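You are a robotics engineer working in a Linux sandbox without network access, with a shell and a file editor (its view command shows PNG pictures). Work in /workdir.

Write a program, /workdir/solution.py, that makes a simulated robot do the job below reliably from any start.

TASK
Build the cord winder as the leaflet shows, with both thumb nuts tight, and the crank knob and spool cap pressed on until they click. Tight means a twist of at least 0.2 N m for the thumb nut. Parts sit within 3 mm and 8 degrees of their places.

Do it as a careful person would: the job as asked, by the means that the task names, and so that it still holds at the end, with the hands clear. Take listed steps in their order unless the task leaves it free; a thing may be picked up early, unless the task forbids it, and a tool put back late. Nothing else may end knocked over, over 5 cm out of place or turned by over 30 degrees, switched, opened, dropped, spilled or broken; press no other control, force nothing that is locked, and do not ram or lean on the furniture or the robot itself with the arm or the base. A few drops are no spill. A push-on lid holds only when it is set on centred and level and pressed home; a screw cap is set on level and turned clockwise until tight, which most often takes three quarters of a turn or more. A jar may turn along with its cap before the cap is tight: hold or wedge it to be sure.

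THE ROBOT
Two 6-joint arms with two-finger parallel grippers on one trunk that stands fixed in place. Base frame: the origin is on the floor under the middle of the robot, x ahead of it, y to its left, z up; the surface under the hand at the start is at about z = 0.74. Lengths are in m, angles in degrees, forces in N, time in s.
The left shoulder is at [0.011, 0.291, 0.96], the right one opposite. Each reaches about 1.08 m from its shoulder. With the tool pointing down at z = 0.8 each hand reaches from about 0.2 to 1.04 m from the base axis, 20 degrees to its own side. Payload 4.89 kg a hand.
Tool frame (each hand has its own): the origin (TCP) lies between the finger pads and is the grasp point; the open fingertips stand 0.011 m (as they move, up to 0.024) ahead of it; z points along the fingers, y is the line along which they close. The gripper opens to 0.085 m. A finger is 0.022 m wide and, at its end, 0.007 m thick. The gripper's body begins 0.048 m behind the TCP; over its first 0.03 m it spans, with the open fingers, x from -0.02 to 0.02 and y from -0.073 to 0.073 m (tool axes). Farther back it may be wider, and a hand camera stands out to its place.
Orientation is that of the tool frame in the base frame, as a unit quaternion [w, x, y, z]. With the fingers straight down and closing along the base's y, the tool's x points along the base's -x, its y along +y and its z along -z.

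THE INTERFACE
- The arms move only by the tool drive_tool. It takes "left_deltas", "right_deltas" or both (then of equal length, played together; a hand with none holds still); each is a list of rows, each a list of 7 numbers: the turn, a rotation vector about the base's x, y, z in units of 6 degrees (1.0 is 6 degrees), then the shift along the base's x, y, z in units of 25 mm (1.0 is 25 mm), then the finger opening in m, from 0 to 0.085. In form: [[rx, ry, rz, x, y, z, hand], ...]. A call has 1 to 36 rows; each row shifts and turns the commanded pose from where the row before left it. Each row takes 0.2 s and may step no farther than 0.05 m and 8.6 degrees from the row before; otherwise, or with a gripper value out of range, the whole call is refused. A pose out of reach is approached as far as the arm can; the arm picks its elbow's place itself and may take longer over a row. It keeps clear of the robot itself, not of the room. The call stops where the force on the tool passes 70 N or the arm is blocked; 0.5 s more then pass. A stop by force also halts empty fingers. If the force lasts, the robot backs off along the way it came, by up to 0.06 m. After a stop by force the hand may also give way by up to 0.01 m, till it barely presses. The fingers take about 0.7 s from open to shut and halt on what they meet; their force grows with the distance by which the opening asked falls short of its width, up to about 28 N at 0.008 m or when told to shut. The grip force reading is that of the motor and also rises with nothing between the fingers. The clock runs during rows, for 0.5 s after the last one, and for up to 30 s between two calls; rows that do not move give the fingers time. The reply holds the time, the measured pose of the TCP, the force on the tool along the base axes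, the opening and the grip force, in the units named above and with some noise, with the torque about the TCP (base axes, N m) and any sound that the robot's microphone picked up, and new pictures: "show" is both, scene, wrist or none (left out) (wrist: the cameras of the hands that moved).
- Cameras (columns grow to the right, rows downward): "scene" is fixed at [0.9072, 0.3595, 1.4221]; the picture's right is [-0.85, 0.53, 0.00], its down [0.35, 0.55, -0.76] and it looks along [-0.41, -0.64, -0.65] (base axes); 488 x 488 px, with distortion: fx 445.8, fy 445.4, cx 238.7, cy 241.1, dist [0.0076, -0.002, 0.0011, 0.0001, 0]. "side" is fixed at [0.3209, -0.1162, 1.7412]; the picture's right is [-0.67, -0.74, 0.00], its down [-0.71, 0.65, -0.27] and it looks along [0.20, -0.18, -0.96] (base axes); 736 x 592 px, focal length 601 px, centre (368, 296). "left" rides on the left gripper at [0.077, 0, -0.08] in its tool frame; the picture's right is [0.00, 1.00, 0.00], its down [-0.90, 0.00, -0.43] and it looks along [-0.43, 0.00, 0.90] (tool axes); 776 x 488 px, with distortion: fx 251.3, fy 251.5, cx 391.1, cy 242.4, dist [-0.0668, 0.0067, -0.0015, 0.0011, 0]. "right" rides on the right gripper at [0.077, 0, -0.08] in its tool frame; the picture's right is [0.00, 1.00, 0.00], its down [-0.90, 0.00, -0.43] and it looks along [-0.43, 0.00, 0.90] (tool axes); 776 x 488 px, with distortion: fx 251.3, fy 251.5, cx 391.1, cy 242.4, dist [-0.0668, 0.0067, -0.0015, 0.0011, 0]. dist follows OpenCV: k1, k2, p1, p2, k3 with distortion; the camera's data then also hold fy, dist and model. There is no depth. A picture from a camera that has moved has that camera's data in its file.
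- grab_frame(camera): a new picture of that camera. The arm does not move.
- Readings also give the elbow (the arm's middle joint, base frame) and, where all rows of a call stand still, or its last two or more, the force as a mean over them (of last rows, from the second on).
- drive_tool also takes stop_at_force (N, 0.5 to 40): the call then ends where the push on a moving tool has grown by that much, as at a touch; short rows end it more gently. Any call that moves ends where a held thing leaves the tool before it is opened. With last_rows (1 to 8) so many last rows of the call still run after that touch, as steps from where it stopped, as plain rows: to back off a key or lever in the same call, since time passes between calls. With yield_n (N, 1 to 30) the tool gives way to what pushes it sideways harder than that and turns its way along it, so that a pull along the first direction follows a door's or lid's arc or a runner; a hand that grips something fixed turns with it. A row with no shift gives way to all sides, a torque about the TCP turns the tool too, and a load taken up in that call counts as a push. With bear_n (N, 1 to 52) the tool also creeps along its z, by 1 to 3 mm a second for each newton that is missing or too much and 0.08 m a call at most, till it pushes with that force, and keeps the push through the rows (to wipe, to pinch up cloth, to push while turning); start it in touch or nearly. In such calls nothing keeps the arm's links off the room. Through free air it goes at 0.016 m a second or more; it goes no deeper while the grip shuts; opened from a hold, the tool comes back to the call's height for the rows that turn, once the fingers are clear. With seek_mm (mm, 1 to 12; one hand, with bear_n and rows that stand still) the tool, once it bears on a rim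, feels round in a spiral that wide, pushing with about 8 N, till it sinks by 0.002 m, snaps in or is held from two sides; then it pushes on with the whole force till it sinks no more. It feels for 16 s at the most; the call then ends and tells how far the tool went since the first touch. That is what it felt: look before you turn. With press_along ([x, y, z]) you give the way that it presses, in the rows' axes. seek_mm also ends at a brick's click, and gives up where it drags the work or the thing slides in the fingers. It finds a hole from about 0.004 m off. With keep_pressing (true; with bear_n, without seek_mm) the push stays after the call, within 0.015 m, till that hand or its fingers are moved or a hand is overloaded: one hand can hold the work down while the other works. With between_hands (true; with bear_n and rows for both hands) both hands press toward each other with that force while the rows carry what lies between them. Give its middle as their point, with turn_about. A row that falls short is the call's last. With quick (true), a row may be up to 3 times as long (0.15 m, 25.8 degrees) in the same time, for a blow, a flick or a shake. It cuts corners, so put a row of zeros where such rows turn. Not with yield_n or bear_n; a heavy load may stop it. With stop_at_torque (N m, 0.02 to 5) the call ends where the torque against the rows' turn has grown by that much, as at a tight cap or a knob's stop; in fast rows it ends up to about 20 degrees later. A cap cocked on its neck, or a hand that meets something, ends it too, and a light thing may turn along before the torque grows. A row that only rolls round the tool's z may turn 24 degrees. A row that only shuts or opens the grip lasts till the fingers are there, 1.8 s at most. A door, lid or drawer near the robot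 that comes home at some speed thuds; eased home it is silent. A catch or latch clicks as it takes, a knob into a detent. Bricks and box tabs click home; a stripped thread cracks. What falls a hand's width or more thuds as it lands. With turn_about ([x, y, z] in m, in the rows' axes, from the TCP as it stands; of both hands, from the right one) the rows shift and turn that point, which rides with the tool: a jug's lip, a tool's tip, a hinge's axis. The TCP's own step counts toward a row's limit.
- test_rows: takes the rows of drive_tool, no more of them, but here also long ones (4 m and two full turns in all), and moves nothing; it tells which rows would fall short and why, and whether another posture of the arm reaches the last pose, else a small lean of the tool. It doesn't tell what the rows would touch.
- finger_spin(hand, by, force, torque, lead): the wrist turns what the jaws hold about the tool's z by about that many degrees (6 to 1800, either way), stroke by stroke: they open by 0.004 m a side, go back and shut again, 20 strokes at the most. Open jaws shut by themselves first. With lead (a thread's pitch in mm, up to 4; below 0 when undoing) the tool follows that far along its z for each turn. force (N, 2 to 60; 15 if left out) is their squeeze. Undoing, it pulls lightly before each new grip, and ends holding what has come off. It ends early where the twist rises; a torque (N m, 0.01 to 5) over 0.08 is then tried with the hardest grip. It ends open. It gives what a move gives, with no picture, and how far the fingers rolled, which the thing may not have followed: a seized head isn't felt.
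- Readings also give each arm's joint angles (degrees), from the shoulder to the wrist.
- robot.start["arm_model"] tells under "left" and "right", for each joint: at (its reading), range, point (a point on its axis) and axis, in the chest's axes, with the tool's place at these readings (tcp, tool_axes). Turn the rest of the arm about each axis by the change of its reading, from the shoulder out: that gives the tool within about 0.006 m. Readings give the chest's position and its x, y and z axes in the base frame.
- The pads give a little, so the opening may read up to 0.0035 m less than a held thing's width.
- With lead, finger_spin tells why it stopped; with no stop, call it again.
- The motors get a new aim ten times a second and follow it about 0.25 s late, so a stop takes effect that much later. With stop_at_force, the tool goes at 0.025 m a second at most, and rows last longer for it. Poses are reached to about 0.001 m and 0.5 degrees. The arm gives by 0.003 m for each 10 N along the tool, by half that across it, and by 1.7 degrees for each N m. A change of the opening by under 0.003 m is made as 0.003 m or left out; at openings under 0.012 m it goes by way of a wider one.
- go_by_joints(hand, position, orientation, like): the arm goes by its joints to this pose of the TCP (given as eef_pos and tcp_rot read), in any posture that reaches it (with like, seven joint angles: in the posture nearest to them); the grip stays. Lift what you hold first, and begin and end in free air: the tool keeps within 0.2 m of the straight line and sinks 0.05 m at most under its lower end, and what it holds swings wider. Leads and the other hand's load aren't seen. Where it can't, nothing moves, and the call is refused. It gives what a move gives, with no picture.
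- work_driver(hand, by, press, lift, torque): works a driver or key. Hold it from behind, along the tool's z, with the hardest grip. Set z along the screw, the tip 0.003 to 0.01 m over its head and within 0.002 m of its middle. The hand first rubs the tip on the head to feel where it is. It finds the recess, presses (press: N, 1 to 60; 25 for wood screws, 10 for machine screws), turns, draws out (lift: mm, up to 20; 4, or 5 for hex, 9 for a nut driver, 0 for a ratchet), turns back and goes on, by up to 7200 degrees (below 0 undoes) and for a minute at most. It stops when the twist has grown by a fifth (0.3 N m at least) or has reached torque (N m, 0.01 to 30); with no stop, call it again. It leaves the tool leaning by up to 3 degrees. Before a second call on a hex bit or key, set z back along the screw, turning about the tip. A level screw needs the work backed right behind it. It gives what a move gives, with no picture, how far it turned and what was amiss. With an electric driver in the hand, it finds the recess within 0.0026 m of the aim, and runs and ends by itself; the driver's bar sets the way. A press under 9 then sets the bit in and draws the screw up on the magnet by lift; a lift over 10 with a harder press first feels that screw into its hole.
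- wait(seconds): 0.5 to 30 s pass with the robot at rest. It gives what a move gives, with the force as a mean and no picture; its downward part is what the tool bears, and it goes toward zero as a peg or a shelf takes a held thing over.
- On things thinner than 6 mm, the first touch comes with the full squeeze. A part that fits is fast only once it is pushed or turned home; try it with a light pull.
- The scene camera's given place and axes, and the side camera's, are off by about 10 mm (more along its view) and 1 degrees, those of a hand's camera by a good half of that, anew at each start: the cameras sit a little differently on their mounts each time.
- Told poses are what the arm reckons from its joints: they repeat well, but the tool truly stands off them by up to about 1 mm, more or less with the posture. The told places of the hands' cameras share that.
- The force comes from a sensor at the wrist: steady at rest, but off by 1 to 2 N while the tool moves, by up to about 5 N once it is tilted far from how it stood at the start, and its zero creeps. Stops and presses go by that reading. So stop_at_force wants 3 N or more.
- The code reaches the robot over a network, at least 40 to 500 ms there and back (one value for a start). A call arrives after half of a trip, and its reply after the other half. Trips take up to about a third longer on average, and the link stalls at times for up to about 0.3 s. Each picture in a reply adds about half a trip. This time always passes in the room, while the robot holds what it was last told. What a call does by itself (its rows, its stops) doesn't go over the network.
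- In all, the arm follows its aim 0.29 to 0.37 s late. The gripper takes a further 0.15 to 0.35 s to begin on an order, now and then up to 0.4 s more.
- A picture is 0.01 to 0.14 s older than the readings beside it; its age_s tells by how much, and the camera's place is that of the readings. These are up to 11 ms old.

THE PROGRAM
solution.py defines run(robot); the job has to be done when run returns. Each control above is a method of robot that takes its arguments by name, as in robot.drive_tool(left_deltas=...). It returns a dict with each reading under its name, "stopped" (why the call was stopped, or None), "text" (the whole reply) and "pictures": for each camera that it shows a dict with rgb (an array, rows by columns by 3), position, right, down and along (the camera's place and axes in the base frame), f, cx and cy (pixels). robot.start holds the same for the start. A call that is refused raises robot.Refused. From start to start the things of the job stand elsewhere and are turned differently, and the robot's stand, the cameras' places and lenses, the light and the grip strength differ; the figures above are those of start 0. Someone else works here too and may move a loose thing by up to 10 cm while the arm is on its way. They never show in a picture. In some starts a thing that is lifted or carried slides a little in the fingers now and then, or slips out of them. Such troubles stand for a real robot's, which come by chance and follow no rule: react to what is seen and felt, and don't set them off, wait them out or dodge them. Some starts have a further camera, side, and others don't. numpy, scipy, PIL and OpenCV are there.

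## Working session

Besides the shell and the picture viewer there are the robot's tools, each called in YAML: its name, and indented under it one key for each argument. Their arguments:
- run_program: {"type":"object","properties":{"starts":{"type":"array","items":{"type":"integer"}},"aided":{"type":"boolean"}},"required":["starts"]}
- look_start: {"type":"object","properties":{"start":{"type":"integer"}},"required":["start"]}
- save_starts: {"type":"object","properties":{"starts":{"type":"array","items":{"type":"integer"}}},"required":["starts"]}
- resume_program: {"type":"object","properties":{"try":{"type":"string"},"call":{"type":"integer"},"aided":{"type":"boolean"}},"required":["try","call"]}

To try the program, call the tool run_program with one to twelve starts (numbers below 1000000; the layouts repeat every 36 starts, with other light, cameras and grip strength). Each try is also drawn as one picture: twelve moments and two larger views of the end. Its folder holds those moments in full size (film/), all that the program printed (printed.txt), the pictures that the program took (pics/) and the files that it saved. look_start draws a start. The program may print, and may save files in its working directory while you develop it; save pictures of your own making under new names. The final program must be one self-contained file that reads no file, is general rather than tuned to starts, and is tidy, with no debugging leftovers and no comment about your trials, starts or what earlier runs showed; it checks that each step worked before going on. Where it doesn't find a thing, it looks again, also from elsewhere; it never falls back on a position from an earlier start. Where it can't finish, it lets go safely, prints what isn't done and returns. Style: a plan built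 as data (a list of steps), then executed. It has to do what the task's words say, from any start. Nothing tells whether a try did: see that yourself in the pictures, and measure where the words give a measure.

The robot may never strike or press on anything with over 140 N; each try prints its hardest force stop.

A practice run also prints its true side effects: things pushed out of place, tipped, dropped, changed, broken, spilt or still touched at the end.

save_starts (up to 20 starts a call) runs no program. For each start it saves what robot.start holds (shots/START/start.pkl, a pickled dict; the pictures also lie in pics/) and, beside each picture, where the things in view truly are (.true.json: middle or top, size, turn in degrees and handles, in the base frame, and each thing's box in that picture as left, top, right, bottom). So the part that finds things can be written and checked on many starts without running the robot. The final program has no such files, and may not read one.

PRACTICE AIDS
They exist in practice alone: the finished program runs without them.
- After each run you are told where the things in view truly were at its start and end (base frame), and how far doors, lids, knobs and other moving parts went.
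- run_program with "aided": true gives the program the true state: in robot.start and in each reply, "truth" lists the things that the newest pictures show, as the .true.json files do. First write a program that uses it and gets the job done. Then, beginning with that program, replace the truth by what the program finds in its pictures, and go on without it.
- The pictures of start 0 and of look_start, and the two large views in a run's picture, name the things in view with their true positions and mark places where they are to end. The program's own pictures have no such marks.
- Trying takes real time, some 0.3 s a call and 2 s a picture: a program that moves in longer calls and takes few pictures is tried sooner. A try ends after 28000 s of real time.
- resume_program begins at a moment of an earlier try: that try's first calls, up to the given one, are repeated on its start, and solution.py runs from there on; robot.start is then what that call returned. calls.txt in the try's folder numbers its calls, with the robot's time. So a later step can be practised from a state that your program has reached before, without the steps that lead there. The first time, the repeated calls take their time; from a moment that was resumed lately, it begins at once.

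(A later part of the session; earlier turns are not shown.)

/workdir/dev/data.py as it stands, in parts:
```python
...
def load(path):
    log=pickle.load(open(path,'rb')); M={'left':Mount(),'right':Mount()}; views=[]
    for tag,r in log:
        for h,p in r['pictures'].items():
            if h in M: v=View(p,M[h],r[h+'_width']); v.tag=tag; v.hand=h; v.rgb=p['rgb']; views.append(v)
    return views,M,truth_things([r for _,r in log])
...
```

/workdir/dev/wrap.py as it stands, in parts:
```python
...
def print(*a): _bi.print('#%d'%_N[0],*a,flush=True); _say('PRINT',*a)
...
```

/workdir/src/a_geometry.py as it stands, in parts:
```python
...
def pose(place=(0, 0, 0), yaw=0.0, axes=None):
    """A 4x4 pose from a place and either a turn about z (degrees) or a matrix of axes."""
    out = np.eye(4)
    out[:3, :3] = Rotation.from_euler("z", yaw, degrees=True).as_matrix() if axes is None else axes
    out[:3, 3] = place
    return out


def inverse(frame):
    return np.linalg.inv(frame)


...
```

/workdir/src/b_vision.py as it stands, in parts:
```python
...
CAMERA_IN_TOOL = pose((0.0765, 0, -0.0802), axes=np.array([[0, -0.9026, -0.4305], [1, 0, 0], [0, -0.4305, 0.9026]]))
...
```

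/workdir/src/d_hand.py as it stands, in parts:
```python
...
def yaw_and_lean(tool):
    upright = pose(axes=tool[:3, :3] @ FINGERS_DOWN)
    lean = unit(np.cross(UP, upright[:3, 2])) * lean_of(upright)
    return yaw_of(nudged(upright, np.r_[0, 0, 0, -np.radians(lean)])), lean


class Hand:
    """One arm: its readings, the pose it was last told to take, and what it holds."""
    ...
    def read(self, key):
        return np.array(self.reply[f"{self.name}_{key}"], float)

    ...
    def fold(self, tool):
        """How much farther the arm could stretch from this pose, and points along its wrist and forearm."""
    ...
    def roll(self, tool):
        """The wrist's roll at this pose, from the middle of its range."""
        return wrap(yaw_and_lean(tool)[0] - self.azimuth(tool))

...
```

```bash
cd /workdir && cat src/f_bench.py
```

```text
# ---------------------------------------------------------------- knowing, fetching and setting down

# The poses from which each hand looks over the table: x, y, yaw and pitch.
LOOKOUTS = {
    "left": [(0.52, 0.06, -35, 0), (0.78, 0.08, 0, 8), (0.74, 0.22, 45, 0)],
    "right": [(0.52, -0.58, 0, 0), (0.72, -0.68, -45, 0), (0.86, -0.52, 0, 8), (0.84, -0.22, 0, 8),
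              (0.70, -0.12, 60, 0), (0.52, -0.24, 0, 0), (0.69, -0.36, 0, 0)],
}
LOOKOUT_HEIGHT = 1.05
STOCK = ["leaflet", "base", "bridge", "large gear", "idler gear", "spool", "spindle gear", "crank", "spool cap",
         "crank knob", "cord guide", "thumb nut", "thumb nut"]
CONVINCING, LIKELY, PLAUSIBLE = 0.42, 0.32, 0.25  # shares of a thing's edges that pictures bear out


class Bench:
    """The two hands and what they know of the table."""

    def __init__(self, robot):
        self.left, self.right = Hand(robot, "left"), Hand(robot, "right")
        self.things, self.built, self.surveyed, self.missed_grasps = [], [], [], []
        self.clutter = np.zeros(WORK_AREA.counts, bool)

    def named(self, kind):
        return next((thing for thing in self.things if thing.kind == kind), None)

    def besides(self, *parts):
        return [thing for thing in self.things if thing not in parts]

    def terrain(self, *without):
        return Terrain(self.besides(self.left.load, self.right.load, *without), self.clutter)

    def park(self, hand):
        place = np.array([0.36, 0.52 * hand.side, LOOKOUT_HEIGHT])
        if np.linalg.norm(hand.aim[:3, 3] - place) > 0.02:
            hand.go(*self.terrain().route(hand, tool_pose(place, 0)))

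    def travel(self, hand, goal):
        """Takes the hand to the goal over all that stands in the way, and returns the picture from there."""
        self.park(self.left if hand is self.right else self.right)
        for _ in range(2):
            view = hand.look(*self.terrain().route(hand, goal))
            self.check_hold(hand)
            if np.linalg.norm((view.tool - goal)[:3, 3]) < 6 * MM:
                return view
        raise Setback(f"the {hand.name} hand did not get where it was sent")

    def check_hold(self, hand):
        """Makes sure by the fingers' opening that the held part has not fallen, or sunk to hang by a thinner end."""
        part, width = hand.load, float(hand.read("width"))
        if part and width < hand.grasp.width - 5 * MM:
            if width > 3 * MM:
                hand.grasp = hand.grasp._replace(width=width, room=hand.grasp.opening - width)
                hand.hold = raised(hand.hold, 1.5 * part.shape.radius)
            else:
                hand.load, part.frame = None, part.settled().frame
            part.known = LOST
            raise Setback(f"the {part.kind} slipped from the fingers")

    def overview(self):
        views = []
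        for hand, other in ((self.left, self.right), (self.right, self.left)):
            self.park(other)
            hand.go(raised(hand.aim, LOOKOUT_HEIGHT - hand.aim[2, 3]))
            hand.opening = WIDE_OPEN
            views += [hand.look(tool_pose((x, y, LOOKOUT_HEIGHT), yaw, -pitch * heading(yaw + 90)))
                      for x, y, yaw, pitch in LOOKOUTS[hand.name]]
        return views

    def take_stock(self, views, kinds):
        """Finds those of these things that are not yet known."""
        for number, kind in enumerate(kinds):
            if sum(thing.kind == kind for thing in self.things) <= kinds[:number].count(kind):
                thing = find(kind, views, self.things)
                self.things += [thing] if thing else []

    def survey(self):
        """Looks over the whole table; before building begins, it learns from what it finds how the cameras sit."""
        views = self.overview()
        if not self.built:
            self.surveyed = views
            for kinds, reaches in ((["base"], (12, 8, 5, 3)), (STOCK[:6], (10, 7, 4, 2.5)), (STOCK, (5, 3, 2, 1.5))):
                self.things = []
                self.take_stock(views, kinds)
                calibrate(self.besides(self.named("leaflet")), views, reaches)
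            self.things = []
        self.take_stock(views, STOCK)
        self.clutter = clutter_map(views, self.things)

    def viewpoint(self, hand, spot, roll, height, back):
        """A safe pose from which to look at a spot: the tool stands back from it, and this high at the least."""
        terrain, azimuth, options = self.terrain(), hand.azimuth(tool_pose(spot, 0)), []
        for inward in np.arange(-0.1, 0.4, 0.02):
            place = np.r_[spot[:2], TABLE + height] - back * heading(azimuth + roll) - inward * heading(azimuth)
            tool = tool_pose(place, azimuth + roll)
            lift = max(0, 25 * MM - terrain.room(apply(tool, gripper(85).skin[::3]), 20 * MM).min(),
                       80 * MM - terrain.room(hand.fold(tool)[1], 60 * MM).min())
            in_reach = hand.reaches(raised(tool, lift)) and hand.reaches(raised(tool, lift + 0.04))
            options.append((abs(inward) + lift + (not in_reach), raised(tool, lift)))
        return cheapest(options)[1]

    def look_round(self, spot, height=0.23, back=0.0, hand=None):
        """Pictures of a spot from three sides."""
        right, left = (np.hypot(*(spot - each.pivot)[:2]) for each in (self.right, self.left))
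        hand = hand or (self.right if right < max(0.9, left) else self.left)
        hand.opening = WIDE_OPEN
        rolls = np.array([110, 0, -110]) * (1 if hand.roll(hand.aim) > 0 else -1)
        return [self.travel(hand, self.viewpoint(hand, spot, roll, height, back)) for roll in rolls]

    def examine(self, part, spot):
        """Takes close pictures of a spot, fits the part to them however it lies, and tells how well it fits."""
        part.frame, others, fits = pose(spot), self.besides(part), []
        views = self.look_round(spot, 0.04 + part.shape.radius + spot[2] - TABLE, 0.04)
        for place in lumps(part.kind, views, others, WORK_AREA.distances(spot) < 0.03, 1) + [spot]:
            found = find_anyhow(part.kind, views, place, others)
            fits.append((agreement(found, views, others) * min(1, 2 * paint_share(found, views, others)), found.frame))
            if fits[-1][0] > CONVINCING:
                break
        merit, part.frame = likeliest(fits)
        return merit

    def hunt(self, part):
        """Finds a lost part: round the place where it was last known, and failing that all over the table."""
        last, centre, fits = part.frame, part.centre, []
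        cluttered = ndimage.binary_dilation(self.clutter, iterations=2)
        favour = (1 - 0.8 * cluttered) / (1 + 25 * WORK_AREA.distances(centre) ** 2)
        for look in (lambda: self.look_round(centre), self.overview):
            for spot in lumps(part.kind, look(), self.besides(part), favour, 4):
                favour = favour * (WORK_AREA.distances(spot) > 0.025)
                fits.append((self.examine(part, spot), part.frame))
                if fits[-1][0] > (LIKELY if np.linalg.norm(part.centre - centre) > 10 * MM else CONVINCING):
                    part.known = CLOSELY
                    return
        merit, frame = likeliest(fits)
        if merit < PLAUSIBLE:
            part.frame = last
            raise Setback(f"the {part.kind} is not to be found")
        part.frame, part.known = frame, CLOSELY

    def loose(self, kind):
        """The loose part of this kind to take next: one that is lost or has fallen, or else the nearest."""
        def spares():
            return [thing for thing in self.besides(*self.built) if thing.kind == kind]

        if not spares():
            self.survey()
        if not spares():
            self.things.append(Thing(kind, pose((*WORK_AREA.place(WORK_AREA.counts / 2), TABLE)), LOST))
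        part = min(spares(), key=lambda thing: (thing.stands(), np.linalg.norm(thing.middle - self.right.pivot)))
        if part.known == LOST:
            self.hunt(part)
        return part

    def recognise(self, part, view):
        """Fits a part to a close picture, and finds it lost if it is not there."""
        rough = part.known == ROUGHLY
        if rough:
            try_out(part, spun(part.frame, ROUGH_TURNS.get(part.kind, [0])), [view], self.things, ON_TABLE, WIDE)
            find_turn(part, [view], self.things)
        frames = [pose((x * MM, y * MM, 0)) @ part.frame for x in (0, -1.5, 1.5) for y in (0, -1.5, 1.5)]
        try_out(part, frames, [view], self.things)
        there = agreement(part, [view], self.things) > (CONVINCING if rough else PLAUSIBLE)
        part.known = CLOSELY if there else LOST
        if not there:
            raise Setback(f"the {part.kind} is not where it was")

    def choose_grasp(self, part, onward):
        """The safest hand and grasp; onward rates what is to follow a grasp."""
        terrain, surroundings = self.terrain(), self.terrain(part)

        def rated(hand, grasp):
            tool = part.frame @ grasp.tool
            cost = terrain.hazard(hand, tool, grasp.opening) + abs(hand.roll(tool) - hand.roll(hand.aim)) / 120
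            if cost < np.inf and grasp.drawback and surroundings.hazard(hand, tool, grasp.width) == np.inf:
                cost = np.inf
            misses = sum(np.linalg.norm(apply(tool - missed, gripper(0).corners), axis=1).mean() < 0.04
                         for missed in self.missed_grasps)
            return cost + grasp.drawback + onward(grasp) + 10 * misses, hand, grasp

        options = [rated(self.right, grasp) for grasp in upright_grasps(part.kind) if part.stands()]
        for room, fair in ((FINGER_ROOM, 12), (RELEASE_ROOM, 45)):
            if cheapest(options)[0] > fair:
                options += [rated(hand, grasp._replace(room=room, drawback=grasp.drawback + 2 * (hand is self.left)))
                            for grasp in pinches(part) for hand in (self.right, self.left)]
        if cheapest(options)[0] == np.inf:
            self.drag_clear(part)
            raise Setback(f"the fingers could not get round the {part.kind}")
        return cheapest(options)[1:]

    def drag_clear(self, part):
        """Draws a part into the open with the shut fingertips bearing on it."""
        terrain, skin, part.known = self.terrain(part), apply(raised(part.frame, MM), part.shape.skin), LOST
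        top = np.r_[part.centre[:2], skin[np.hypot(*(skin - part.centre).T[:2]) < 12 * MM, 2].max() + fingertip(0)]
        _, way = cheapest((sum(terrain.crowding(skin + share * way) for share in (0.25, 0.5, 1)) + 30 * way[0], way)
                          for way in (0.04 * heading(angle) for angle in range(0, 360, 15)))
        cost, hand, yaw = cheapest((sum(terrain.hazard(hand, tool_pose(place, yaw), 0) for place in (top, top + way)),
                                    hand, yaw) for hand in (self.right, self.left) for yaw in range(0, 360, 15))
        if cost < np.inf:
            hand.set_fingers(0)
            self.travel(hand, tool_pose(top + 0.02 * UP, yaw))
            if hand.feel_down(0.026):
                hand.go(pose(way) @ hand.aim, stride=2 * MM, bear_n=8)
                part.frame = pose(way) @ part.frame

    def pick_up(self, part, onward):
        """Takes hold of a part with one of the hands, and returns that hand."""
        for height in (0.1, 0.05):
            hand, grasp = self.choose_grasp(part, onward)
            hand.opening = grasp.opening
            self.recognise(part, self.travel(hand, raised(part.frame @ grasp.tool, height)))
        self.close_on(hand, part, grasp)
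        return hand

    def close_on(self, hand, part, grasp):
        """Lowers the open fingers round a part, shuts them, and finds how it sits between them."""
        tool = part.frame @ grasp.tool
        hand.go(raised(tool, 0.045), tool, stride=4 * MM, stop_at_force=6)
        if hand.frame[2, 3] < tool[2, 3] + 2.5 * MM:
            hand.set_fingers(0, show="wrist")
        if abs(hand.read("width") - grasp.width) > 2.5 * MM:
            hand.set_fingers(grasp.opening)
            part.known = LOST
            self.missed_grasps.append(tool)
            raise Setback(f"the fingers did not close on the {part.kind} as they should")
        view = hand.view()
        closing = unit(view.tool[:3, 1] * (1, 1, 0))
        centred, across = pose(closing * ((view.tool - tool)[:3, 3] @ closing)) @ part.frame, np.cross(closing, UP)
        hand.likeness = try_out(part, shifted(centred, across, (0, -1.2, 1.2, -2.4, 2.4)), [view], self.things)
        if hand.likeness < PLAUSIBLE:
            hand.likeness = try_out(part, shifted(centred, across, np.arange(-9, 9.1, 1.5)), [view], self.things)
        hand.load, hand.hold, hand.grasp = part, inverse(view.tool) @ part.frame, grasp

    def review_hold(self, hand, view):
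        """Fits the part in the fingers to a picture, and tells whether it sits there as it did."""
        part, slides = hand.load, [length for length in np.arange(-10, 10.1, 0.5) if abs(length) > 1.9]
        slid = Thing(part.kind, view.tool @ hand.hold)
        likeness = try_out(part, [slid.frame], [view], self.things)
        has_slid = try_out(slid, shifted(slid.frame, view.tool[:3, 2], slides), [view], self.besides(part),
                           reaches=()) > 1.25 * likeness + 0.05
        hand.hold = inverse(view.tool) @ (slid if has_slid else part).frame
        return not has_slid and likeness > 0.45 * hand.likeness

    def let_go(self, hand):
        hand.load = None
        hand.set_fingers(hand.grasp.width + RELEASE_ROOM)

    def resting_pose(self, hand, place, yaw):
        """The tool's pose with the held part on this place of the table, and as upright as it can be stood."""
        tool = tool_pose(place, yaw) @ nudged(pose(), np.r_[0, 0, 0, turn_between(way_up(hand.hold[:3, 2]), -UP)])
        part = Thing(hand.load.kind, tool @ hand.hold)
        lowest = min(part.foot, apply(tool, gripper(round(hand.grasp.width / MM)).corners)[:, 2].min() - 1.5 * MM)
        return pose(place - (*part.centre[:2], lowest)) @ tool

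    def set_down(self, hand):
        """Sets the held part down, as upright as may be, on a free spot where the right hand can take it again."""
        part, terrain = hand.load, self.terrain()
        rim = np.vstack([ring(radius, 2 * MM, sides=30) for radius in (0.01, 0.035, 0.06)])
        places = [np.array([x, y, TABLE]) for x in np.arange(0.47, 0.86, 0.03) for y in np.arange(-0.65, 0.1, 0.03)]
        spots = [(10 * np.linalg.norm(place - part.middle) + terrain.crowding(place + rim), place)
                 for place in places if 0.45 < np.hypot(*(place - self.right.pivot)[:2]) < 0.84]
        options = []
        for cost, place in sorted(spots, key=lambda spot: spot[0]):
            for yaw in range(0, 360, 20):
                tool = self.resting_pose(hand, place, yaw)
                skin = apply(raised(tool, MM) @ hand.hold, part.shape.skin[::4])
                options.append((cost + terrain.hazard(hand, tool, hand.grasp.opening) + 10 * terrain.crowding(skin)
                                + abs(hand.roll(tool) - hand.roll(hand.aim)) / 60, place, yaw))
            if cheapest(options)[0] < cost + 4:
                break
        _, place, yaw = cheapest(options)
        self.review_hold(hand, self.travel(hand, raised(self.resting_pose(hand, place, yaw), 0.02)))
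        hand.go(raised(self.resting_pose(hand, place, yaw), 0.012))
        self.put_down(hand)

    def put_down(self, hand):
        """Lowers the held part until it or a finger touches, and lets it go."""
        part = hand.load
        hand.feel_down(hand.aim[2, 3] - TABLE, 3)
        self.check_hold(hand)
        self.let_go(hand)
        hand.set_fingers(hand.grasp.opening)
        upright = lean_of(part.frame) < 15 and abs(part.foot - TABLE) < 3 * MM
        part.frame, part.known = part.settled().frame, ROUGHLY if upright else LOST

    def fetch(self, kind, onward):
        """Gets a part upright into the right hand, standing it up or bringing it nearer first if need be."""
        for _ in range(5):
            hand = self.pick_up(self.loose(kind), onward)
            if not hand.grasp.drawback:
                return hand.load
            self.set_down(hand)
        raise Setback(f"the {kind} cannot be taken upright")

    def clear_hands(self):
        """Lets go safely of what is held, and lifts the hands off the work."""
        for hand in (self.left, self.right):
            for release in (self.set_down, self.put_down):
                with contextlib.suppress(Setback):
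                    if hand.load:
                        release(hand)
            if hand.aim[2, 3] < 0.88:
                hand.go(raised(hand.aim, 0.88 - hand.aim[2, 3]))
```

```bash
cd /workdir && cat src/g_build.py; cat dev/wrap.py
```

```text
# ---------------------------------------------------------------- building

THREAD_TURN = 2190  # degrees that take a nut from the top of its stud down to the bridge
SNUG_TWIST, TIGHT_TWIST, FIRM_TWIST = 0.09, 0.22, 0.28  # N m
GEARING = {"large gear": 1, "idler gear": -26 / 20, "spindle gear": 26 / 12}
ATTEMPTS = 12


class Impasse(Exception):
    """Something went wrong that no further attempt can mend."""


class Step(NamedTuple):
    """One step of the leaflet. Lengths are in mm, turns in degrees."""
    action: str
    kind: str
    on: str = "base"        # the part in whose frame the seat is given
    seat: tuple = (0, 0, 0)
    turn: float = 0         # the part's turn on its seat
    period: float = 10      # turned by this much, it fits just as well
    entry: float = 0        # how far above its seat it first meets what it goes on
    catch: float = 0        # how far above its seat it rests until it is pressed or screwed home
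    twist: float = 0        # how far to twist it to and fro if it hangs
    facing: float = None    # the heading on the base to which it is then turned
    sag: float = 0          # how far it tips once it is let go


class Builder(Bench):
    """Carries out the steps."""

    stand = None  # where the base was found to stand; each fit to a single picture starts from there

    @property
    def base(self):
        return self.named("base")

    def fit_winder(self, frames, views, *how):
        """Fits the base, with the bridge once that is on it, to pictures; all that is built on it goes along."""
        back, bridge = inverse(self.base.frame), [part for part in self.built if part.kind == "bridge"]
        share = try_out(self.base, frames, views, self.things, *how, riders=bridge)
        for part in set(self.built) - {self.base, *bridge}:
            part.frame = self.base.frame @ back @ part.frame
        return share

    def look_at_winder(self, view):
        if self.fit_winder([self.stand, self.base.frame], [view]) < PLAUSIBLE:
            raise Setback("the base is not where it was")

    def find_winder(self):
        """Finds the base anew, with all that is built on it."""
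        for look in (lambda: self.look_round(self.base.middle), self.overview):
            views = look()
            found = find("base", views, self.besides(*self.built))
            frames = [self.stand, *(spun(found.frame, (0, 180)) if found else [])]
            if self.fit_winder(frames, views, ON_TABLE, WIDE) > PLAUSIBLE:
                self.base.known, self.stand = CLOSELY, self.base.frame
                return
        raise Setback("the base is not to be found")

    def draw_near(self, step):
        """Drags the base by its farther stud if some of it lies beyond the right arm's reach."""
        def slack(place):
            return self.right.fold(tool_pose(place + 0.13 * UP, 0))[0]

        def studs():
            return sorted(apply(self.loose(step.kind).frame, [(x * MM, 0, 0) for x in STUDS]), key=slack)

        if slack(studs()[0]) > 8 * MM:
            return
        hand = self.pick_up(self.base, lambda grasp: 100 * (
            np.linalg.norm((self.base.frame @ grasp.tool)[:2, 3] - studs()[0][:2]) > 0.05))
        (far, near), terrain, options = studs(), self.terrain(), []
        for aside in range(-45, 46, 15):
            pull = (18 * MM - slack(far)) / np.cos(np.radians(aside))
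            goal = far - pull * heading(np.degrees(np.arctan2(*(far - self.right.pivot)[1::-1])) + aside)
            move = nudged(pose(goal), np.r_[0, 0, 0, turn_between(far - near, goal - near)]) @ pose(-far)
            options.append((terrain.crowding(apply(move @ self.base.frame, self.base.shape.skin)) + pull / 0.02, move))
        hand.go(cheapest(options)[1] @ hand.aim, stride=4 * MM, stop_at_force=25)
        self.let_go(hand)
        self.clear_hands()
        self.survey()
        if slack(studs()[0]) < 8 * MM:
            raise Setback("the base is still too far off")

    def study_base(self, step):
        """Takes close pictures of the base, which settle where it stands and how the right camera sits."""
        base = self.loose(step.kind)
        views = self.look_round(base.middle, 0.13, hand=self.right)
        find_turn(base, views, self.things)
        calibrate(self.besides(self.named("leaflet")), self.surveyed + views, (4, 2.5, 1.5, 1.5))
        if agreement(base, views, self.things) < CONVINCING:
            self.things.remove(base)
            raise Setback("the base is not where it seemed to be")
        base.known, self.stand, self.built, self.surveyed = CLOSELY, base.frame, [base], []

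    def seats(self, step):
        """The poses in which the step's part sits right."""
        parent = self.named(step.on).frame
        yaws = yaw_of(parent) + step.turn + np.arange(0, 360, step.period)
        if step.facing is not None:
            yaws = [min(yaws, key=lambda yaw: abs(wrap(yaw - yaw_of(self.base.frame) - step.facing)))]
        return [pose(apply(parent, np.multiply(step.seat, MM)), yaw) for yaw in yaws]

    def seated(self, step, yaw):
        """The pose of the step's part at rest on its seat."""
        return pose(self.seats(step)[0][:3, 3], yaw) @ nudged(pose(), np.radians((0, 0, 0, 0, step.sag, 0)))

    def at_seat(self, step, yaw):
        """The pose of the tool that holds the step's part on its seat."""
        return tool_pose(self.seats(step)[0][:3, 3] + upright_grasps(step.kind)[0].tool[:3, 3], yaw)

    def over_seat(self, step, part):
        return (part.frame - self.seats(step)[0])[:3, 3]

    def sits(self, step, part):
        """Whether the part rests on its seat or its catch."""
        x, y, z = self.over_seat(step, part) / MM
        return np.hypot(x, y) < 3 and -3 < z < step.catch + 4 and lean_of(part.frame) < 8

    def count_in(self, step, part):
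        part.frame, part.known = self.seated(step, yaw_of(part.frame)), CLOSELY
        self.built.append(part)

    def terrain_for(self, step):
        return self.terrain(*(thing for thing in self.besides(*self.built) if thing.kind == step.kind))

    def bring_over(self, step, yaw=None):
        """Fetches the step's part and holds it just above its seat, with the tool at this yaw or at the safest."""
        hand, terrain, grasps = self.right, self.terrain_for(step), upright_grasps(step.kind)
        hazards = [min(100, terrain.hazard(hand, self.at_seat(step, turn), grasps[0].width + RELEASE_ROOM,
                                           step.entry * MM + 0.04)) for turn in range(0, 360, 5)]

        def hazard(tool):
            return hazards[round(yaw_and_lean(tool)[0] / 5) % len(hazards)]

        def onward(grasp):
            return min(hazard(seat @ grasp.tool) for seat in seats)

        def cost(tool):
            if yaw is None:
                return hazard(tool) + abs(hand.roll(tool) - hand.roll(hand.aim)) / 120
            return abs(wrap(yaw_and_lean(tool)[0] - yaw))

        def above(height):
            tool = min((seat @ inverse(hand.hold) for seat in self.seats(step)), key=cost)
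            return raised(tool, (step.entry + height) * MM)

        def check(view):
            self.check_hold(hand)
            self.look_at_winder(view)
            if not self.review_hold(hand, view):
                raise Setback(f"the {step.kind} has slid in the fingers")
            if step.on == "crank":
                fit(self.named(step.on), [view], self.things, spread((1, 1, 0), (0, 0, 5)), (3, 2, 1.5))

        seats = self.seats(step)
        least = min(map(onward, grasps))
        part = self.fetch(step.kind, lambda grasp: 0 if grasp.drawback else onward(grasp) - least)
        check(self.travel(hand, above(30)))
        check(hand.look(above(7)))
        hand.settle(above(4))
        return part

    def wiggle(self, radius, twist):
        """Bears lightly on the held part while leading it round a small circle and twisting it to and fro."""
        hand = self.right
        middle, angles = hand.load.frame[:3, 3], np.linspace(0, 2 * np.pi, 17)[1:]
        circle = [pose(middle + radius * heading(np.degrees(2 * angle)) * min(1, 2.5 * np.sin(angle / 2)),
                       twist * np.sin(angle)) @ pose(-middle) @ hand.aim for angle in angles]
        hand.go(*circle, bear_n=4)

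    def lower(self, step):
        """Lets the held part down until it rests on its seat or its catch."""
        hand, part, hangs = self.right, self.right.load, 0
        while hangs < 4:
            touched = hand.feel_down(self.over_seat(step, part)[2] + (5 - step.catch) * MM)
            self.check_hold(hand)
            height = self.over_seat(step, part)[2]
            if not touched and not hand.clicked:
                break
            if height < (step.catch + 3) * MM:
                hand.go(rest=3, bear_n=4)
                return
            self.wiggle((0.5 + 0.6 * hangs) * MM, step.twist * min(1, (hangs + 1) / 3))
            hangs += self.over_seat(step, part)[2] > height - 1.5 * MM
        raise Setback(f"the {part.kind} does not find its seat")

    def swing(self, facing):
        """Leads the held crank round to a heading on the base; the gears turn with it."""
        hand, start = self.right, self.right.load.frame
        turn = wrap(facing + yaw_of(self.base.frame) - yaw_of(start))
        hand.go(pose(start[:3, 3], turn) @ pose(-start[:3, 3]) @ hand.aim, swing=3, stop_at_force=12)
        turn = wrap(yaw_of(hand.load.frame) - yaw_of(start))
        for part in self.built:
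            part.frame = part.frame @ pose(yaw=turn * GEARING.get(part.kind, 0))

    def confirm(self, step, part):
        """Lifts the hand off and checks in a picture that the part sits in its place."""
        hand, part.known = self.right, LOST
        hand.go(raised(hand.aim, 0.02))
        hand.opening = 0.06
        view = hand.look(raised(hand.aim, 0.05))
        self.look_at_winder(view)
        yaws = yaw_of(part.frame) + (np.zeros(1) if step.facing is None else np.arange(-24, 25, 6))
        frames = [frame for yaw in yaws for frame in shifted(self.seated(step, yaw), UP, (0, 4, 8, 12))]
        share = try_out(part, frames, [view], self.things, spread((1, 1, 1.5), (0, 0, 3)))
        if share < PLAUSIBLE or not self.sits(step, part):
            raise Setback(f"the {part.kind} may not sit in its place")

    def put_on(self, step):
        part = self.loose(step.kind)
        if not self.sits(step, part):
            part = self.bring_over(step)
            self.lower(step)
            if step.facing is not None:
                self.swing(step.facing)
            self.let_go(self.right)
            self.confirm(step, part)
        self.count_in(step, part)

    def thumb_home(self, step):
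        """Presses on the step's part with the shut fingertips, and tells whether that left it home."""
        hand = self.right
        top = apply(self.seats(step)[0], (SHAPES[step.kind].corners[:, 2].max() + fingertip(0)) * UP)
        hand.go(raised(hand.aim, 0.04))
        hand.set_fingers(0)
        self.travel(hand, tool_pose(top + 0.02 * UP, hand.azimuth(tool_pose(top, 0)) + hand.roll(hand.aim)))
        pressed = hand.feel_down(0.034, 36, 1.5 * MM)
        return hand.clicked or pressed and abs(hand.frame[2, 3] - top[2]) < 2 * MM

    def press_on(self, step):
        hand, part = self.right, self.loose(step.kind)
        if not self.sits(step, part):
            part = self.bring_over(step)
            self.lower(step)
            if not hand.clicked:
                hand.feel_down(self.over_seat(step, part)[2] + 8 * MM, 28, 1.5 * MM)
            self.let_go(hand)
        part.known = LOST
        if not hand.clicked and not self.thumb_home(step):
            raise Setback(f"the {part.kind} did not click")
        self.count_in(step, part)

    def free_arc(self, step):
        """The yaws at which the longest clockwise stroke of the fingers round a nut begins and ends."""
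        terrain, skin = self.terrain_for(step), gripper(round(GRIPS[step.kind][0].width + 13)).skin
        yaws = self.right.azimuth(self.at_seat(step, 0)) + np.arange(160, -161, -4)
        runs, _ = ndimage.label([terrain.room(apply(self.at_seat(step, yaw), skin), 6 * MM, False).min() > 0
                                 for yaw in yaws])
        if not runs.any():
            raise Impasse("there is no room to turn the nut")
        free = yaws[runs == np.bincount(runs[runs > 0]).argmax()]
        return free[0], free[-1]

    def grip_nut(self, step, yaw, opening):
        """Takes a new grip on the nut that sits on the step's stud."""
        hand = self.right
        hand.set_fingers(hand.grasp.width + RELEASE_ROOM)
        self.fit_winder([self.stand, self.base.frame], [hand.look(self.at_seat(step, yaw))])
        hand.settle(self.at_seat(step, yaw))
        hand.set_fingers(opening)
        if abs(hand.read("width") - hand.grasp.width) > 2.5 * MM:
            self.let_go(hand)
            raise Setback("the nut is not on its stud")

    def run_down(self, step, yaw, stroke, most):
        """Turns a nut briskly and lightly, stroke by stroke, until it is snug; tells how far it went."""
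        hand, turned = self.right, 0
        loose, light = hand.grasp.width + 7 * MM, hand.grasp.width - 4 * MM
        self.grip_nut(step, yaw, light)
        while turned < most and not hand.roll_by((-stroke, light), stop_at_torque=SNUG_TWIST):
            turned += stroke
            hand.roll_by((0, loose), (stroke, loose), (0, light))
        return turned

    def tighten(self, step, yaw, stroke, twist):
        """Turns a nut slowly with the hardest grip, and tells whether it took this twist."""
        hand = self.right
        self.grip_nut(step, yaw, 0)
        stopped = hand.go(nudged(hand.aim, np.radians((0, 0, 0, 0, 0, -stroke))), swing=3, stop_at_torque=twist)
        self.let_go(hand)
        return "torque" in (stopped or "")

    def screw_on(self, step):
        hand, (first, last) = self.right, self.free_arc(step)
        nut = self.bring_over(step, first - 5)
        self.lower(step)
        axis, stroke, turned = nut.frame[:3, 3], first - last, min(first - last - 10, 120)
        hand.drive([pose(axis, -turn) @ pose(-axis) @ hand.aim for turn in np.linspace(0, turned, 16)[1:]], bear_n=4)
        hand.load, nut.known, short = None, LOST, min(stroke, 75)
        while turned < THREAD_TURN + 900:
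            turned += self.run_down(step, first, stroke, THREAD_TURN + 500 - turned) + short
            if self.tighten(step, first, short, TIGHT_TWIST):
                if turned + stroke < 0.7 * THREAD_TURN:
                    raise Impasse("the nut binds before it is down")
                self.tighten(step, first, short, FIRM_TWIST)
                return self.count_in(step, nut)
        raise Impasse("the nut does not get tight")

    def inspect(self, _):
        """Looks at the finished winder from three sides, to see that all on top of it is still in its place."""
        views = self.look_round(self.base.middle, 0.13, hand=self.right)
        self.fit_winder([self.base.frame], views)
        for part in self.built[1:]:
            turns = range(-24, 25, 6) if part.kind == "crank" else [0]
            riders = [self.named("crank knob")] * (part.kind == "crank")
            frames = spun(part.frame, turns)
            if part.kind not in GEARING and try_out(part, frames, views, self.things, riders=riders) < 0.2:
                raise Impasse(f"the {part.kind} is not to be seen in its place")

    def carry_out(self, step):
        """Tries a step until it is done."""
        for _ in range(ATTEMPTS):
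            try:
                self.clear_hands()
                if self.built and self.base.known == LOST:
                    self.find_winder()
                self.right.clicked = False
                return getattr(self, step.action)(step)
            except Setback as setback:
                print(f"Setback: {setback}.")
                if self.built:
                    self.base.known = LOST
        raise Impasse("no attempt worked")


# The crank is left over the bridge, which bears it while the knob is pressed on and keeps it from sagging.
PLAN = [
    Step("draw_near", "base"),
    Step("study_base", "base"),
    Step("put_on", "large gear", seat=(GEAR_AXES["large gear"], 0, 15.5), period=180, entry=19),
    Step("put_on", "spindle gear", seat=(GEAR_AXES["spindle gear"], 0, 15.5), period=60, entry=19),
    Step("put_on", "idler gear", seat=(GEAR_AXES["idler gear"], 0, 15.5), turn=9, period=18, entry=11.5, twist=9),
    Step("put_on", "bridge", seat=(sum(STUDS) / 2, 0, 27), period=360, entry=64, twist=1.5),
    Step("screw_on", "thumb nut", seat=(STUDS[0], 0, 37), entry=12, catch=6),
    Step("screw_on", "thumb nut", seat=(STUDS[1], 0, 37), entry=12, catch=6),
    Step("put_on", "crank", "large gear", (0, 0, 23.4), period=60, entry=13.5, twist=25, facing=180, sag=3),
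    Step("press_on", "crank knob", "crank", (CRANK_ARM + 0.4, 0, 14.1), entry=16.5, catch=3),
    Step("put_on", "spool", "spindle gear", (0, 0, 23.2), period=60, entry=52.5, twist=25),
    Step("press_on", "spool cap", "spindle gear", (0, 0, 64.3), entry=11.3, catch=1.5),
    Step("put_on", "cord guide", seat=(TAB, 0, 13.6), period=180, entry=16.5, twist=5),
    Step("inspect", "winder"),
]


def run(robot):
    builder, to_do = Builder(robot), list(PLAN)
    try:
        while to_do:
            builder.carry_out(to_do[0])
            to_do.pop(0)
        print("The cord winder is built.")
    except Exception as error:
        print(f"Stopped: {error}. Not done:", ", ".join(f"{step.action} {step.kind}" for step in to_do))
    with contextlib.suppress(Setback):
        builder.clear_hands()
        builder.park(builder.left)
        builder.park(builder.right)


# ======== dev logging (not part of the final program)
import pickle as _pickle, time as _time, traceback as _tb, builtins as _bi, os as _os
np.set_printoptions(precision=1,suppress=True,linewidth=200)
_LOG=open('dev.log','a'); _N=[0]; _VIEWS=[0]; _B=[None]; _T0=_time.process_time(); _CLOCK=[0]
def _say(*a): _bi.print('#%d t%.0f'%(_N[0],_CLOCK[0]),*a,file=_LOG,flush=True)
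def print(*a): _bi.print('#%d'%_N[0],*a,flush=True); _say('PRINT',*a)
def _rel(a,b):
    d=inverse(a)@b; return np.r_[d[:3,3]*1000,np.degrees(cv2.Rodrigues(d[:3,:3])[0].ravel())]
class _Robot:
    def __init__(s,r): s.r=r; s.start=r.start; s.Refused=r.Refused
    def __getstate__(s): return {}
    def __getattr__(s,k):
        if k.startswith('__'): raise AttributeError(k)
        def f(**kw):
            r=getattr(s.r,k)(**kw); _N[0]+=1; _CLOCK[0]=r.get('clock',_CLOCK[0])
            h='left' if 'left_deltas' in kw else 'right'
            opts={a:b for a,b in kw.items() if not a.endswith('deltas') and a!='show'}
            extra=[l for l in r['text'].split('\n') if not l.startswith(('left','right','clock','chest','stopped'))]
            if (opts and opts.get('stop_at_torque',1)>.1) or r['stopped'] or extra:
                _say('  ',k[:6],h,opts,np.array(r[h+'_eef_pos'])*1000,'F',np.array(r[h+'_force']),'w%.1f'%(r[h+'_width']*1000),'Tz %.3f'%r[h+'_wrist_torque'][2] if 'stop_at_torque' in opts else '',(r['stopped'] or '').split('; the comm')[0].replace('the force on the tool changed by as much as was asked','force')[:220],'|'.join(extra)[:200])
            for hh,p in r.get('pictures',{}).items():
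                q=dict(p); q['rgb']=cv2.imencode('.png',p['rgb'])[1]
                b=_B[0]
                _pickle.dump(dict(picture=q,hand=hh,width=r[hh+'_width'],truth=r.get('truth'),mount=getattr(b,hh).mount.step,things=[(t.kind,t.frame) for t in b.things],built=[b.things.index(t) for t in b.built]),open('v%d.pkl'%_N[0],'wb'))
            return r
        return f
def _trace(cls,name,after=None,before=None):
    f=getattr(cls,name)
    def g(self,*a,**k):
        st=before(self,*a) if before else None
        out=f(self,*a,**k)
        if after: after(self,out,st,*a)
        return out
    setattr(cls,name,g)
def _true(s,p):
    """error of a thing's middle against the newest truth"""
    T=[t for h in (s.left,s.right) for t in (h.reply.get('truth') or []) if {'winder base':'base','gear bridge':'bridge','empty spool':'spool'}.get(t['name'],t['name'])==p.kind]
    if not T: return ''
    t=min(T,key=lambda t:np.linalg.norm(t['centre']-p.middle)); return 'true%s tilt %d'%((t['centre']-p.middle)*1000,t['tilt'])
_SH=[0]
_try_out=try_out
def try_out(*a,**k):
    _SH[0]=_try_out(*a,**k); return _SH[0]
def _trace2(cls,name,say,before=None):
    f=getattr(cls,name)
    def g(self,*a,**k):
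        st=before(self,*a) if before else None
        try: out=f(self,*a,**k)
        except Setback: say(self,'SETBACK',st,*a); raise
        say(self,out,st,*a); return out
    setattr(cls,name,g)
_trace(Bench,'survey',lambda s,o,st:_say('survey',s.left.mount.step*1000,s.right.mount.step*1000,len(s.things),'missing',[k for k in set(STOCK) if sum(t.kind==k for t in s.things)<STOCK.count(k)]))
_trace2(Bench,'recognise',lambda s,o,st,p,v:_say(' recognise',p.kind,o or '',_rel(st,p.frame)[[0,1,5]],'%.2f'%agreement(p,[v],s.things)),lambda s,p,v:p.frame)
_trace(Bench,'choose_grasp',lambda s,o,st,p,*a:_say(' grasp',p.kind,o[0].name,'drawback %.0f lean %.0f roll %.0f'%(o[1].drawback,np.linalg.norm(yaw_and_lean(p.frame@o[1].tool)[1]),o[0].roll(p.frame@o[1].tool))))
_trace(Bench,'close_on',lambda s,o,st,h,p,g:_say(' held',p.kind,'w%.1f'%(h.read('width')*1000),_rel(inverse(g.tool),h.hold),'%.2f'%h.likeness))
_trace(Bench,'review_hold',lambda s,o,st,h,v:_say(' hold',o,_rel(st,h.hold),'%.2f'%agreement(h.load,[v],s.things,CREASES)),lambda s,h,v:h.hold)
_trace(Bench,'examine',lambda s,o,st,p,spot:_say(' examined',p.kind,spot*1000,'->',p.middle*1000,'lean %.0f agr %.2f'%(lean_of(p.frame),o),_true(s,p)))
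_trace(Bench,'put_down',lambda s,o,st,h:_say(' put down',st.kind,st.middle*1000,'lean %.0f known'%lean_of(st.frame),st.known),lambda s,h:h.load)
_trace(Builder,'fit_winder',lambda s,o,st,*a:_say(' base',_rel(st,s.base.frame)[[0,1,5]],'%.2f'%o),lambda s,*a:s.stand)
_trace(Builder,'study_base',lambda s,o,st,p:_say(' mount',s.right.mount.step*1000))
_trace(Builder,'lower',lambda s,o,st,p:_say(' lowered',min((_rel(f,s.right.load.frame) for f in s.seats(p)),key=lambda d:abs(d[5]))))
_trace(Builder,'wiggle',lambda s,o,st,*a:_say(' wiggle %.1f %.0f'%(a[0]*1000,a[1]),'sank %.1f'%((st-s.right.load.frame[2,3])*1000)),lambda s,*a:s.right.load.frame[2,3])
_trace(Builder,'free_arc',lambda s,o,st,p:_say(' arc',np.array(o)-yaw_of(s.base.frame)))
_trace(Builder,'run_down',lambda s,o,st,*a:_say(' ran down %.0f'%o))
_trace(Builder,'tighten',lambda s,o,st,*a:_say(' tight',o))
_trace(Builder,'thumb_home',lambda s,o,st,*a:_say(' thumb',o,'clicked',s.right.clicked))
_trace2(Builder,'confirm',lambda s,o,st,step,p:_say(' confirmed',o or '',p.kind,'%.2f'%_SH[0],s.over_seat(step,p)*1000,'yaw %.1f'%yaw_of(inverse(s.base.frame)@p.frame)))
_trace2(Builder,'look_at_winder',lambda s,o,st,v:o and _say(' LOOK',o))
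_trace2(Builder,'inspect',lambda s,o,st,step:_say(' inspected',o or ''))
def _save(s,step):
    _pickle.dump(dict(step=PLAN.index(step),things=[(t.kind,t.frame,t in s.built,t.known) for t in s.things],order=[s.things.index(t) for t in s.built],clutter=s.clutter,stand=s.stand,hands=[(h.mount.step,h.aim,h.opening) for h in (s.left,s.right)]),open('state%d.pkl'%_N[0],'wb'))
_trace(Builder,'carry_out',None,_save)
_carry=Builder.carry_out
def _c(s,step):
    try: return _carry(s,step)
    except Impasse: raise
    except Exception: _say(_tb.format_exc()); _bi.print('CRASH',_tb.format_exc()[-600:]); raise
Builder.carry_out=_c
_RESUME=None
_init=Builder.__init__
def _new(s,robot):
    _init(s,robot); _B[0]=s
    if _RESUME:
        d=_pickle.load(open(_RESUME,'rb')); _N[0]=int(_RESUME.split('state')[-1][:-4]); del PLAN[:d['step']]
        for k,f,b,kn in d['things']:
            s.things.append(Thing(k,f)); s.things[-1].known=kn
        s.built=[s.things[i] for i in d['order']]
        s.clutter=d['clutter']; s.stand=d.get('stand',s.base.frame if s.built else None)
        for h,(m,a,o) in zip((s.left,s.right),d['hands']): h.mount.step=m; h.mount.doubt=1.5*MM; h.aim=a; h.opening=o
Builder.__init__=_new
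_run=run
def run(robot):
    try: _run(_Robot(robot))
    except Exception: _say(_tb.format_exc()); raise
    _say('END cpu %.0f'%(_time.process_time()-_T0))
```

```bash
cd /workdir && tail -70 runs/029_start130/calls.txt | head -40; ls runs/029_start130/pics | wc -l; ls runs/029_start130/pics | tail -60 | tr '\n' ' '; cat runs/029_start130/pics/$(ls runs/029_start130/pics | grep json | tail -1); df -h /workdir | tail -1
```

```text
244 724.4 s drive_tool
245 728.4 s drive_tool
246 730.6 s drive_tool
247 736.5 s drive_tool
248 738.5 s drive_tool
249 740.0 s drive_tool
250 746.8 s drive_tool
251 748.2 s drive_tool
252 750.2 s drive_tool
253 751.5 s drive_tool
254 753.1 s drive_tool
255 754.6 s drive_tool
256 760.3 s drive_tool
257 763.9 s drive_tool
258 768.1 s drive_tool
259 772.7 s drive_tool
260 777.3 s drive_tool
261 785.5 s drive_tool
262 789.2 s drive_tool
263 793.4 s drive_tool
264 798.0 s drive_tool
265 802.6 s drive_tool
266 810.8 s drive_tool
267 814.4 s drive_tool
268 818.6 s drive_tool
269 823.2 s drive_tool
270 827.8 s drive_tool
271 836.1 s drive_tool
272 839.8 s drive_tool
273 844.0 s drive_tool
274 848.6 s drive_tool
275 853.2 s drive_tool
276 861.4 s drive_tool
277 865.0 s drive_tool
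278 869.2 s drive_tool
279 873.8 s drive_tool
280 878.4 s drive_tool
281 886.8 s drive_tool
282 890.4 s drive_tool
283 894.5 s drive_tool
298
331_right.json 331_right.png 332_right.json 332_right.png 333_right.json 333_right.png 334_right.json 334_right.png 335_right.json 335_right.png 336_right.json 336_right.png 337_right.json 337_right.png 338_right.json 338_right.png 339_right.json 339_right.png 341_right.json 341_right.png 342_right.json 342_right.png 343_right.json 343_right.png 344_right.json 344_right.png 345_right.json 345_right.png 346_right.json 346_right.png 347_right.json 347_right.png 348_right.json 348_right.png 349_right.json 349_right.png 350_right.json 350_right.png 352_right.json 352_right.png 353_right.json 353_right.png 354_right.json 354_right.png 355_right.json 355_right.png 356_right.json 356_right.png 357_right.json 357_right.png 358_right.json 358_right.png 359_right.json 359_right.png 360_right.json 360_right.png 361_right.json 361_right.png 362_right.json 362_right.png {"position": [0.9175, -0.4218, 1.0612], "right": [0.9508, 0.3098, 0.0024], "down": [0.2791, -0.8598, 0.4276], "along": [0.1345, -0.4059, -0.904], "f": 251.3, "cx": 391.1, "cy": 242.4, "fy": 251.5, "dist": [-0.0668, 0.0067, -0.0015, 0.0011, 0], "model": "radial", "age_s": 0.027}/dev/vda        252G  9.4G   72G  12% /
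```

```bash
cd /workdir && cat > dev/tools_of.py <<'E'
import sys,json,glob,numpy as np
exec(''.join(open(f).read() for f in sorted(glob.glob('/workdir/src/*.py'))))
class R: start={f'{h}_{k}':v for h in('left','right') for k,v in (('tcp_rot',[0,0,1,0]),('eef_pos',[.5,0,1]))}
H={h:Hand(R,h) for h in('left','right')}
run_,a,b=sys.argv[1],int(sys.argv[2]),int(sys.argv[3])
np.set_printoptions(precision=3,suppress=True,linewidth=200)
for f in sorted(glob.glob(f'runs/{run_}/pics/*.json')):
    n=int(f.split('/')[-1][:3]);h=f.split('_')[-1][:-5]
    if a<=n<=b and h in H:
        p=json.load(open(f));l,_,r=np.linalg.svd(np.c_[p['right'],p['down'],p['along']])
        t=pose(p['position'],axes=l@r)@inverse(CAMERA_IN_TOOL)
        y,le=yaw_and_lean(t)
        print(n,h,t[:3,3],'yaw %.0f'%y,'lean',le[:2].round(0),'roll %.0f slack %.0f'%(H[h].roll(t),H[h].fold(t)[0]*1000))
E
python3 dev/tools_of.py 029_start130 290 316; echo; python3 dev/tools_of.py 029_start130 0 16
```

```text
290 right [ 0.775 -0.551  0.762] yaw -47 lean [ 0. -0.] roll -26 slack 201
291 right [ 0.741 -0.288  0.883] yaw 69 lean [1. 0.] roll 69 slack 212
292 right [ 0.741 -0.287  0.86 ] yaw 70 lean [-0.  0.] roll 70 slack 217
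299 right [ 0.742 -0.287  0.87 ] yaw 71 lean [-0.  0.] roll 71 slack 214
301 right [ 0.946 -0.478  0.974] yaw -61 lean [ 0. -0.] roll -49 slack -0
302 right [ 0.942 -0.495  0.98 ] yaw -72 lean [ 0. -0.] roll -59 slack -1
303 right [ 0.742 -0.253  0.971] yaw -107 lean [-0.  0.] roll -110 slack 175
304 right [ 0.741 -0.253  0.97 ] yaw 3 lean [ 0. -0.] roll -0 slack 177
305 right [ 0.742 -0.254  0.97 ] yaw 113 lean [0. 0.] roll 110 slack 176
306 right [ 0.943 -0.481  0.98 ] yaw -62 lean [-0. -0.] roll -49 slack -0
307 right [ 0.941 -0.495  0.982] yaw -72 lean [ 0. -0.] roll -59 slack 0
309 right [ 0.741 -0.255  0.97 ] yaw -107 lean [0. 0.] roll -110 slack 176
310 right [ 0.741 -0.255  0.97 ] yaw 3 lean [-0.  0.] roll -0 slack 177
311 right [ 0.741 -0.256  0.97 ] yaw 113 lean [0. 0.] roll 110 slack 177
312 right [ 0.942 -0.482  0.981] yaw -62 lean [0. 0.] roll -49 slack -1
313 right [ 0.942 -0.495  0.981] yaw -72 lean [ 0. -0.] roll -59 slack -0
314 right [ 0.742 -0.256  0.97 ] yaw -107 lean [0. 0.] roll -110 slack 176
315 right [ 0.742 -0.255  0.97 ] yaw 3 lean [0. 0.] roll -0 slack 177
316 right [ 0.742 -0.256  0.97 ] yaw 112 lean [-0. -0.] roll 110 slack 176

0 left [0.635 0.072 1.004] yaw -0 lean [0. 0.] roll 20 slack 189
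0 right [ 0.469 -0.474  1.042] yaw -0 lean [0. 0.] roll 26 slack 381
3 left [0.519 0.061 1.049] yaw -35 lean [0. 0.] roll -10 slack 243
5 left [0.779 0.08  1.049] yaw 0 lean [ 0. -8.] roll 16 slack 90
6 left [0.738 0.22  1.049] yaw 45 lean [0. 0.] roll 51 slack 135
11 right [ 0.519 -0.58   1.05 ] yaw -0 lean [0. 0.] roll 35 slack 321
12 right [ 0.72  -0.681  1.049] yaw -45 lean [ 0. -0.] roll -13 slack 134
13 right [ 0.86 -0.52  1.05] yaw -0 lean [-0. -8.] roll 17 slack 84
15 right [ 0.84 -0.22  1.05] yaw -0 lean [-0. -8.] roll -5 slack 84
16 right [ 0.699 -0.12   1.05 ] yaw 60 lean [-0.  0.] roll 46 slack 135
```

```bash
cd /workdir && python3 dev/tools_of.py 029_start128 140 260 | cut -c1-110 | head -75
```

```text
159 right [ 0.691 -0.159  0.804] yaw 174 lean [ 0. -0.] roll 163 slack 242
166 right [ 0.692 -0.158  0.804] yaw 171 lean [ 0. -0.] roll 160 slack 241
174 left [0.955 0.258 0.866] yaw -55 lean [-8. -5.] roll -56 slack 33
178 right [ 0.69 -0.27  0.97] yaw 111 lean [0. 0.] roll 110 slack 227
179 right [ 0.689 -0.269  0.97 ] yaw 2 lean [-0. -0.] roll 0 slack 228
180 right [ 0.69  -0.269  0.97 ] yaw -108 lean [-0. -0.] roll -110 slack 227
182 left [0.898 0.255 0.969] yaw -112 lean [ 0. -0.] roll -110 slack 33
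184 left [0.898 0.256 0.969] yaw -2 lean [ 0. -0.] roll -0 slack 32
185 left [0.898 0.256 0.969] yaw 108 lean [ 0. -0.] roll 110 slack 32
186 left [0.93  0.199 0.86 ] yaw 107 lean [-0. -0.] roll 113 slack 18
187 left [0.897 0.238 0.799] yaw -3 lean [-0. -0.] roll 0 slack 66
188 left [0.938 0.272 0.831] yaw -113 lean [-0. -2.] roll -112 slack 36
189 left [0.936 0.274 0.829] yaw -113 lean [-1. -2.] roll -113 slack 38
193 right [ 0.69  -0.268  0.97 ] yaw 112 lean [-0. -0.] roll 110 slack 226
194 right [ 0.689 -0.268  0.97 ] yaw 2 lean [-0.  0.] roll 0 slack 226
195 right [ 0.69  -0.267  0.97 ] yaw -108 lean [-0.  0.] roll -110 slack 225
197 left [0.898 0.239 0.968] yaw -113 lean [0. 0.] roll -110 slack 28
199 left [0.898 0.239 0.969] yaw -3 lean [ 0. -0.] roll -0 slack 29
200 left [0.898 0.239 0.969] yaw 107 lean [0. 0.] roll 110 slack 28
201 left [0.921 0.182 0.859] yaw 106 lean [ 0. -0.] roll 113 slack 22
202 left [0.91  0.22  0.799] yaw -4 lean [ 0. -0.] roll 0 slack 50
203 left [0.946 0.255 0.859] yaw -114 lean [-0.  0.] roll -113 slack 13
204 left [0.935 0.243 0.859] yaw -115 lean [ 0. -0.] roll -112 slack 22
206 left [0.937 0.206 0.817] yaw -5 lean [-0.  0.] roll -0 slack 17
207 left [0.869 0.175 0.818] yaw 105 lean [ 0. -0.] roll 112 slack 76
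208 left [0.925 0.195 0.859] yaw 106 lean [-0. -0.] roll 112 slack 21
210 left [0.914 0.234 0.799] yaw -4 lean [-0. -0.] roll -0 slack 50
211 left [0.95  0.269 0.86 ] yaw -114 lean [ 0. -0.] roll -112 slack 11
212 left [0.925 0.234 0.86 ] yaw -116 lean [ 0. -0.] roll -112 slack 30
214 left [0.906 0.196 0.799] yaw -6 lean [0. 0.] roll 0 slack 46
215 left [0.877 0.163 0.819] yaw 104 lean [ 0. -0.] roll 113 slack 64
218 left [0.52  0.059 1.048] yaw -35 lean [-0. -0.] roll -10 slack 244
219 left [0.78  0.08  1.048] yaw -0 lean [ 0. -8.] roll 16 slack 90
220 left [0.74  0.219 1.049] yaw 45 lean [ 0. -0.] roll 51 slack 135
223 right [ 0.52  -0.579  1.05 ] yaw -0 lean [0. 0.] roll 35 slack 320
224 right [ 0.72  -0.679  1.05 ] yaw -45 lean [-0. -0.] roll -13 slack 135
225 right [ 0.859 -0.519  1.05 ] yaw -0 lean [ 0. -8.] roll 17 slack 83
226 right [ 0.84 -0.22  1.05] yaw -0 lean [ 0. -8.] roll -5 slack 82
227 right [ 0.7   -0.121  1.05 ] yaw 60 lean [ 0. -0.] roll 46 slack 137
228 right [ 0.52 -0.24  1.05] yaw -0 lean [ 0. -0.] roll -6 slack 317
229 right [ 0.69 -0.36  1.05] yaw -0 lean [-0.  0.] roll 7 slack 201
232 left [0.937 0.272 0.83 ] yaw -113 lean [-0. -1.] roll -112 slack 35
233 left [0.936 0.271 0.83 ] yaw -114 lean [-1. -2.] roll -113 slack 38
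236 right [ 0.691 -0.269  0.971] yaw 112 lean [-0.  0.] roll 110 slack 225
237 right [ 0.691 -0.269  0.971] yaw 2 lean [-0.  0.] roll -0 slack 225
238 right [ 0.691 -0.268  0.971] yaw -108 lean [0. 0.] roll -110 slack 224
240 left [0.898 0.238 0.969] yaw -113 lean [0. 0.] roll -110 slack 27
242 left [0.898 0.238 0.969] yaw -3 lean [0. 0.] roll 0 slack 28
243 left [0.898 0.236 0.969] yaw 106 lean [0. 0.] roll 110 slack 28
244 left [0.917 0.186 0.859] yaw 106 lean [0. 0.] roll 113 slack 24
245 left [0.906 0.225 0.8  ] yaw -4 lean [-0.  0.] roll 0 slack 54
246 left [0.942 0.26  0.857] yaw -114 lean [-0.  0.] roll -112 slack 17
247 left [0.94  0.236 0.86 ] yaw -116 lean [-0.  0.] roll -112 slack 15
249 left [0.922 0.199 0.817] yaw -6 lean [ 0. -0.] roll 0 slack 31
250 left [0.873 0.166 0.82 ] yaw 104 lean [ 0. -0.] roll 113 slack 70
251 left [0.93 0.19 0.86] yaw 106 lean [ 0. -0.] roll 113 slack 15
252 left [0.919 0.229 0.81 ] yaw -4 lean [-0.  0.] roll 0 slack 42
253 left [0.934 0.266 0.86 ] yaw -114 lean [-0.  0.] roll -113 slack 26
255 left [0.931 0.242 0.86 ] yaw -115 lean [-0.  0.] roll -112 slack 25
256 left [0.936 0.208 0.829] yaw -5 lean [ 2. -1.] roll 1 slack 21
257 left [0.936 0.207 0.828] yaw -5 lean [ 2. -1.] roll 1 slack 21
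260 right [ 0.691 -0.269  0.97 ] yaw 112 lean [ 0. -0.] roll 110 slack 226
```

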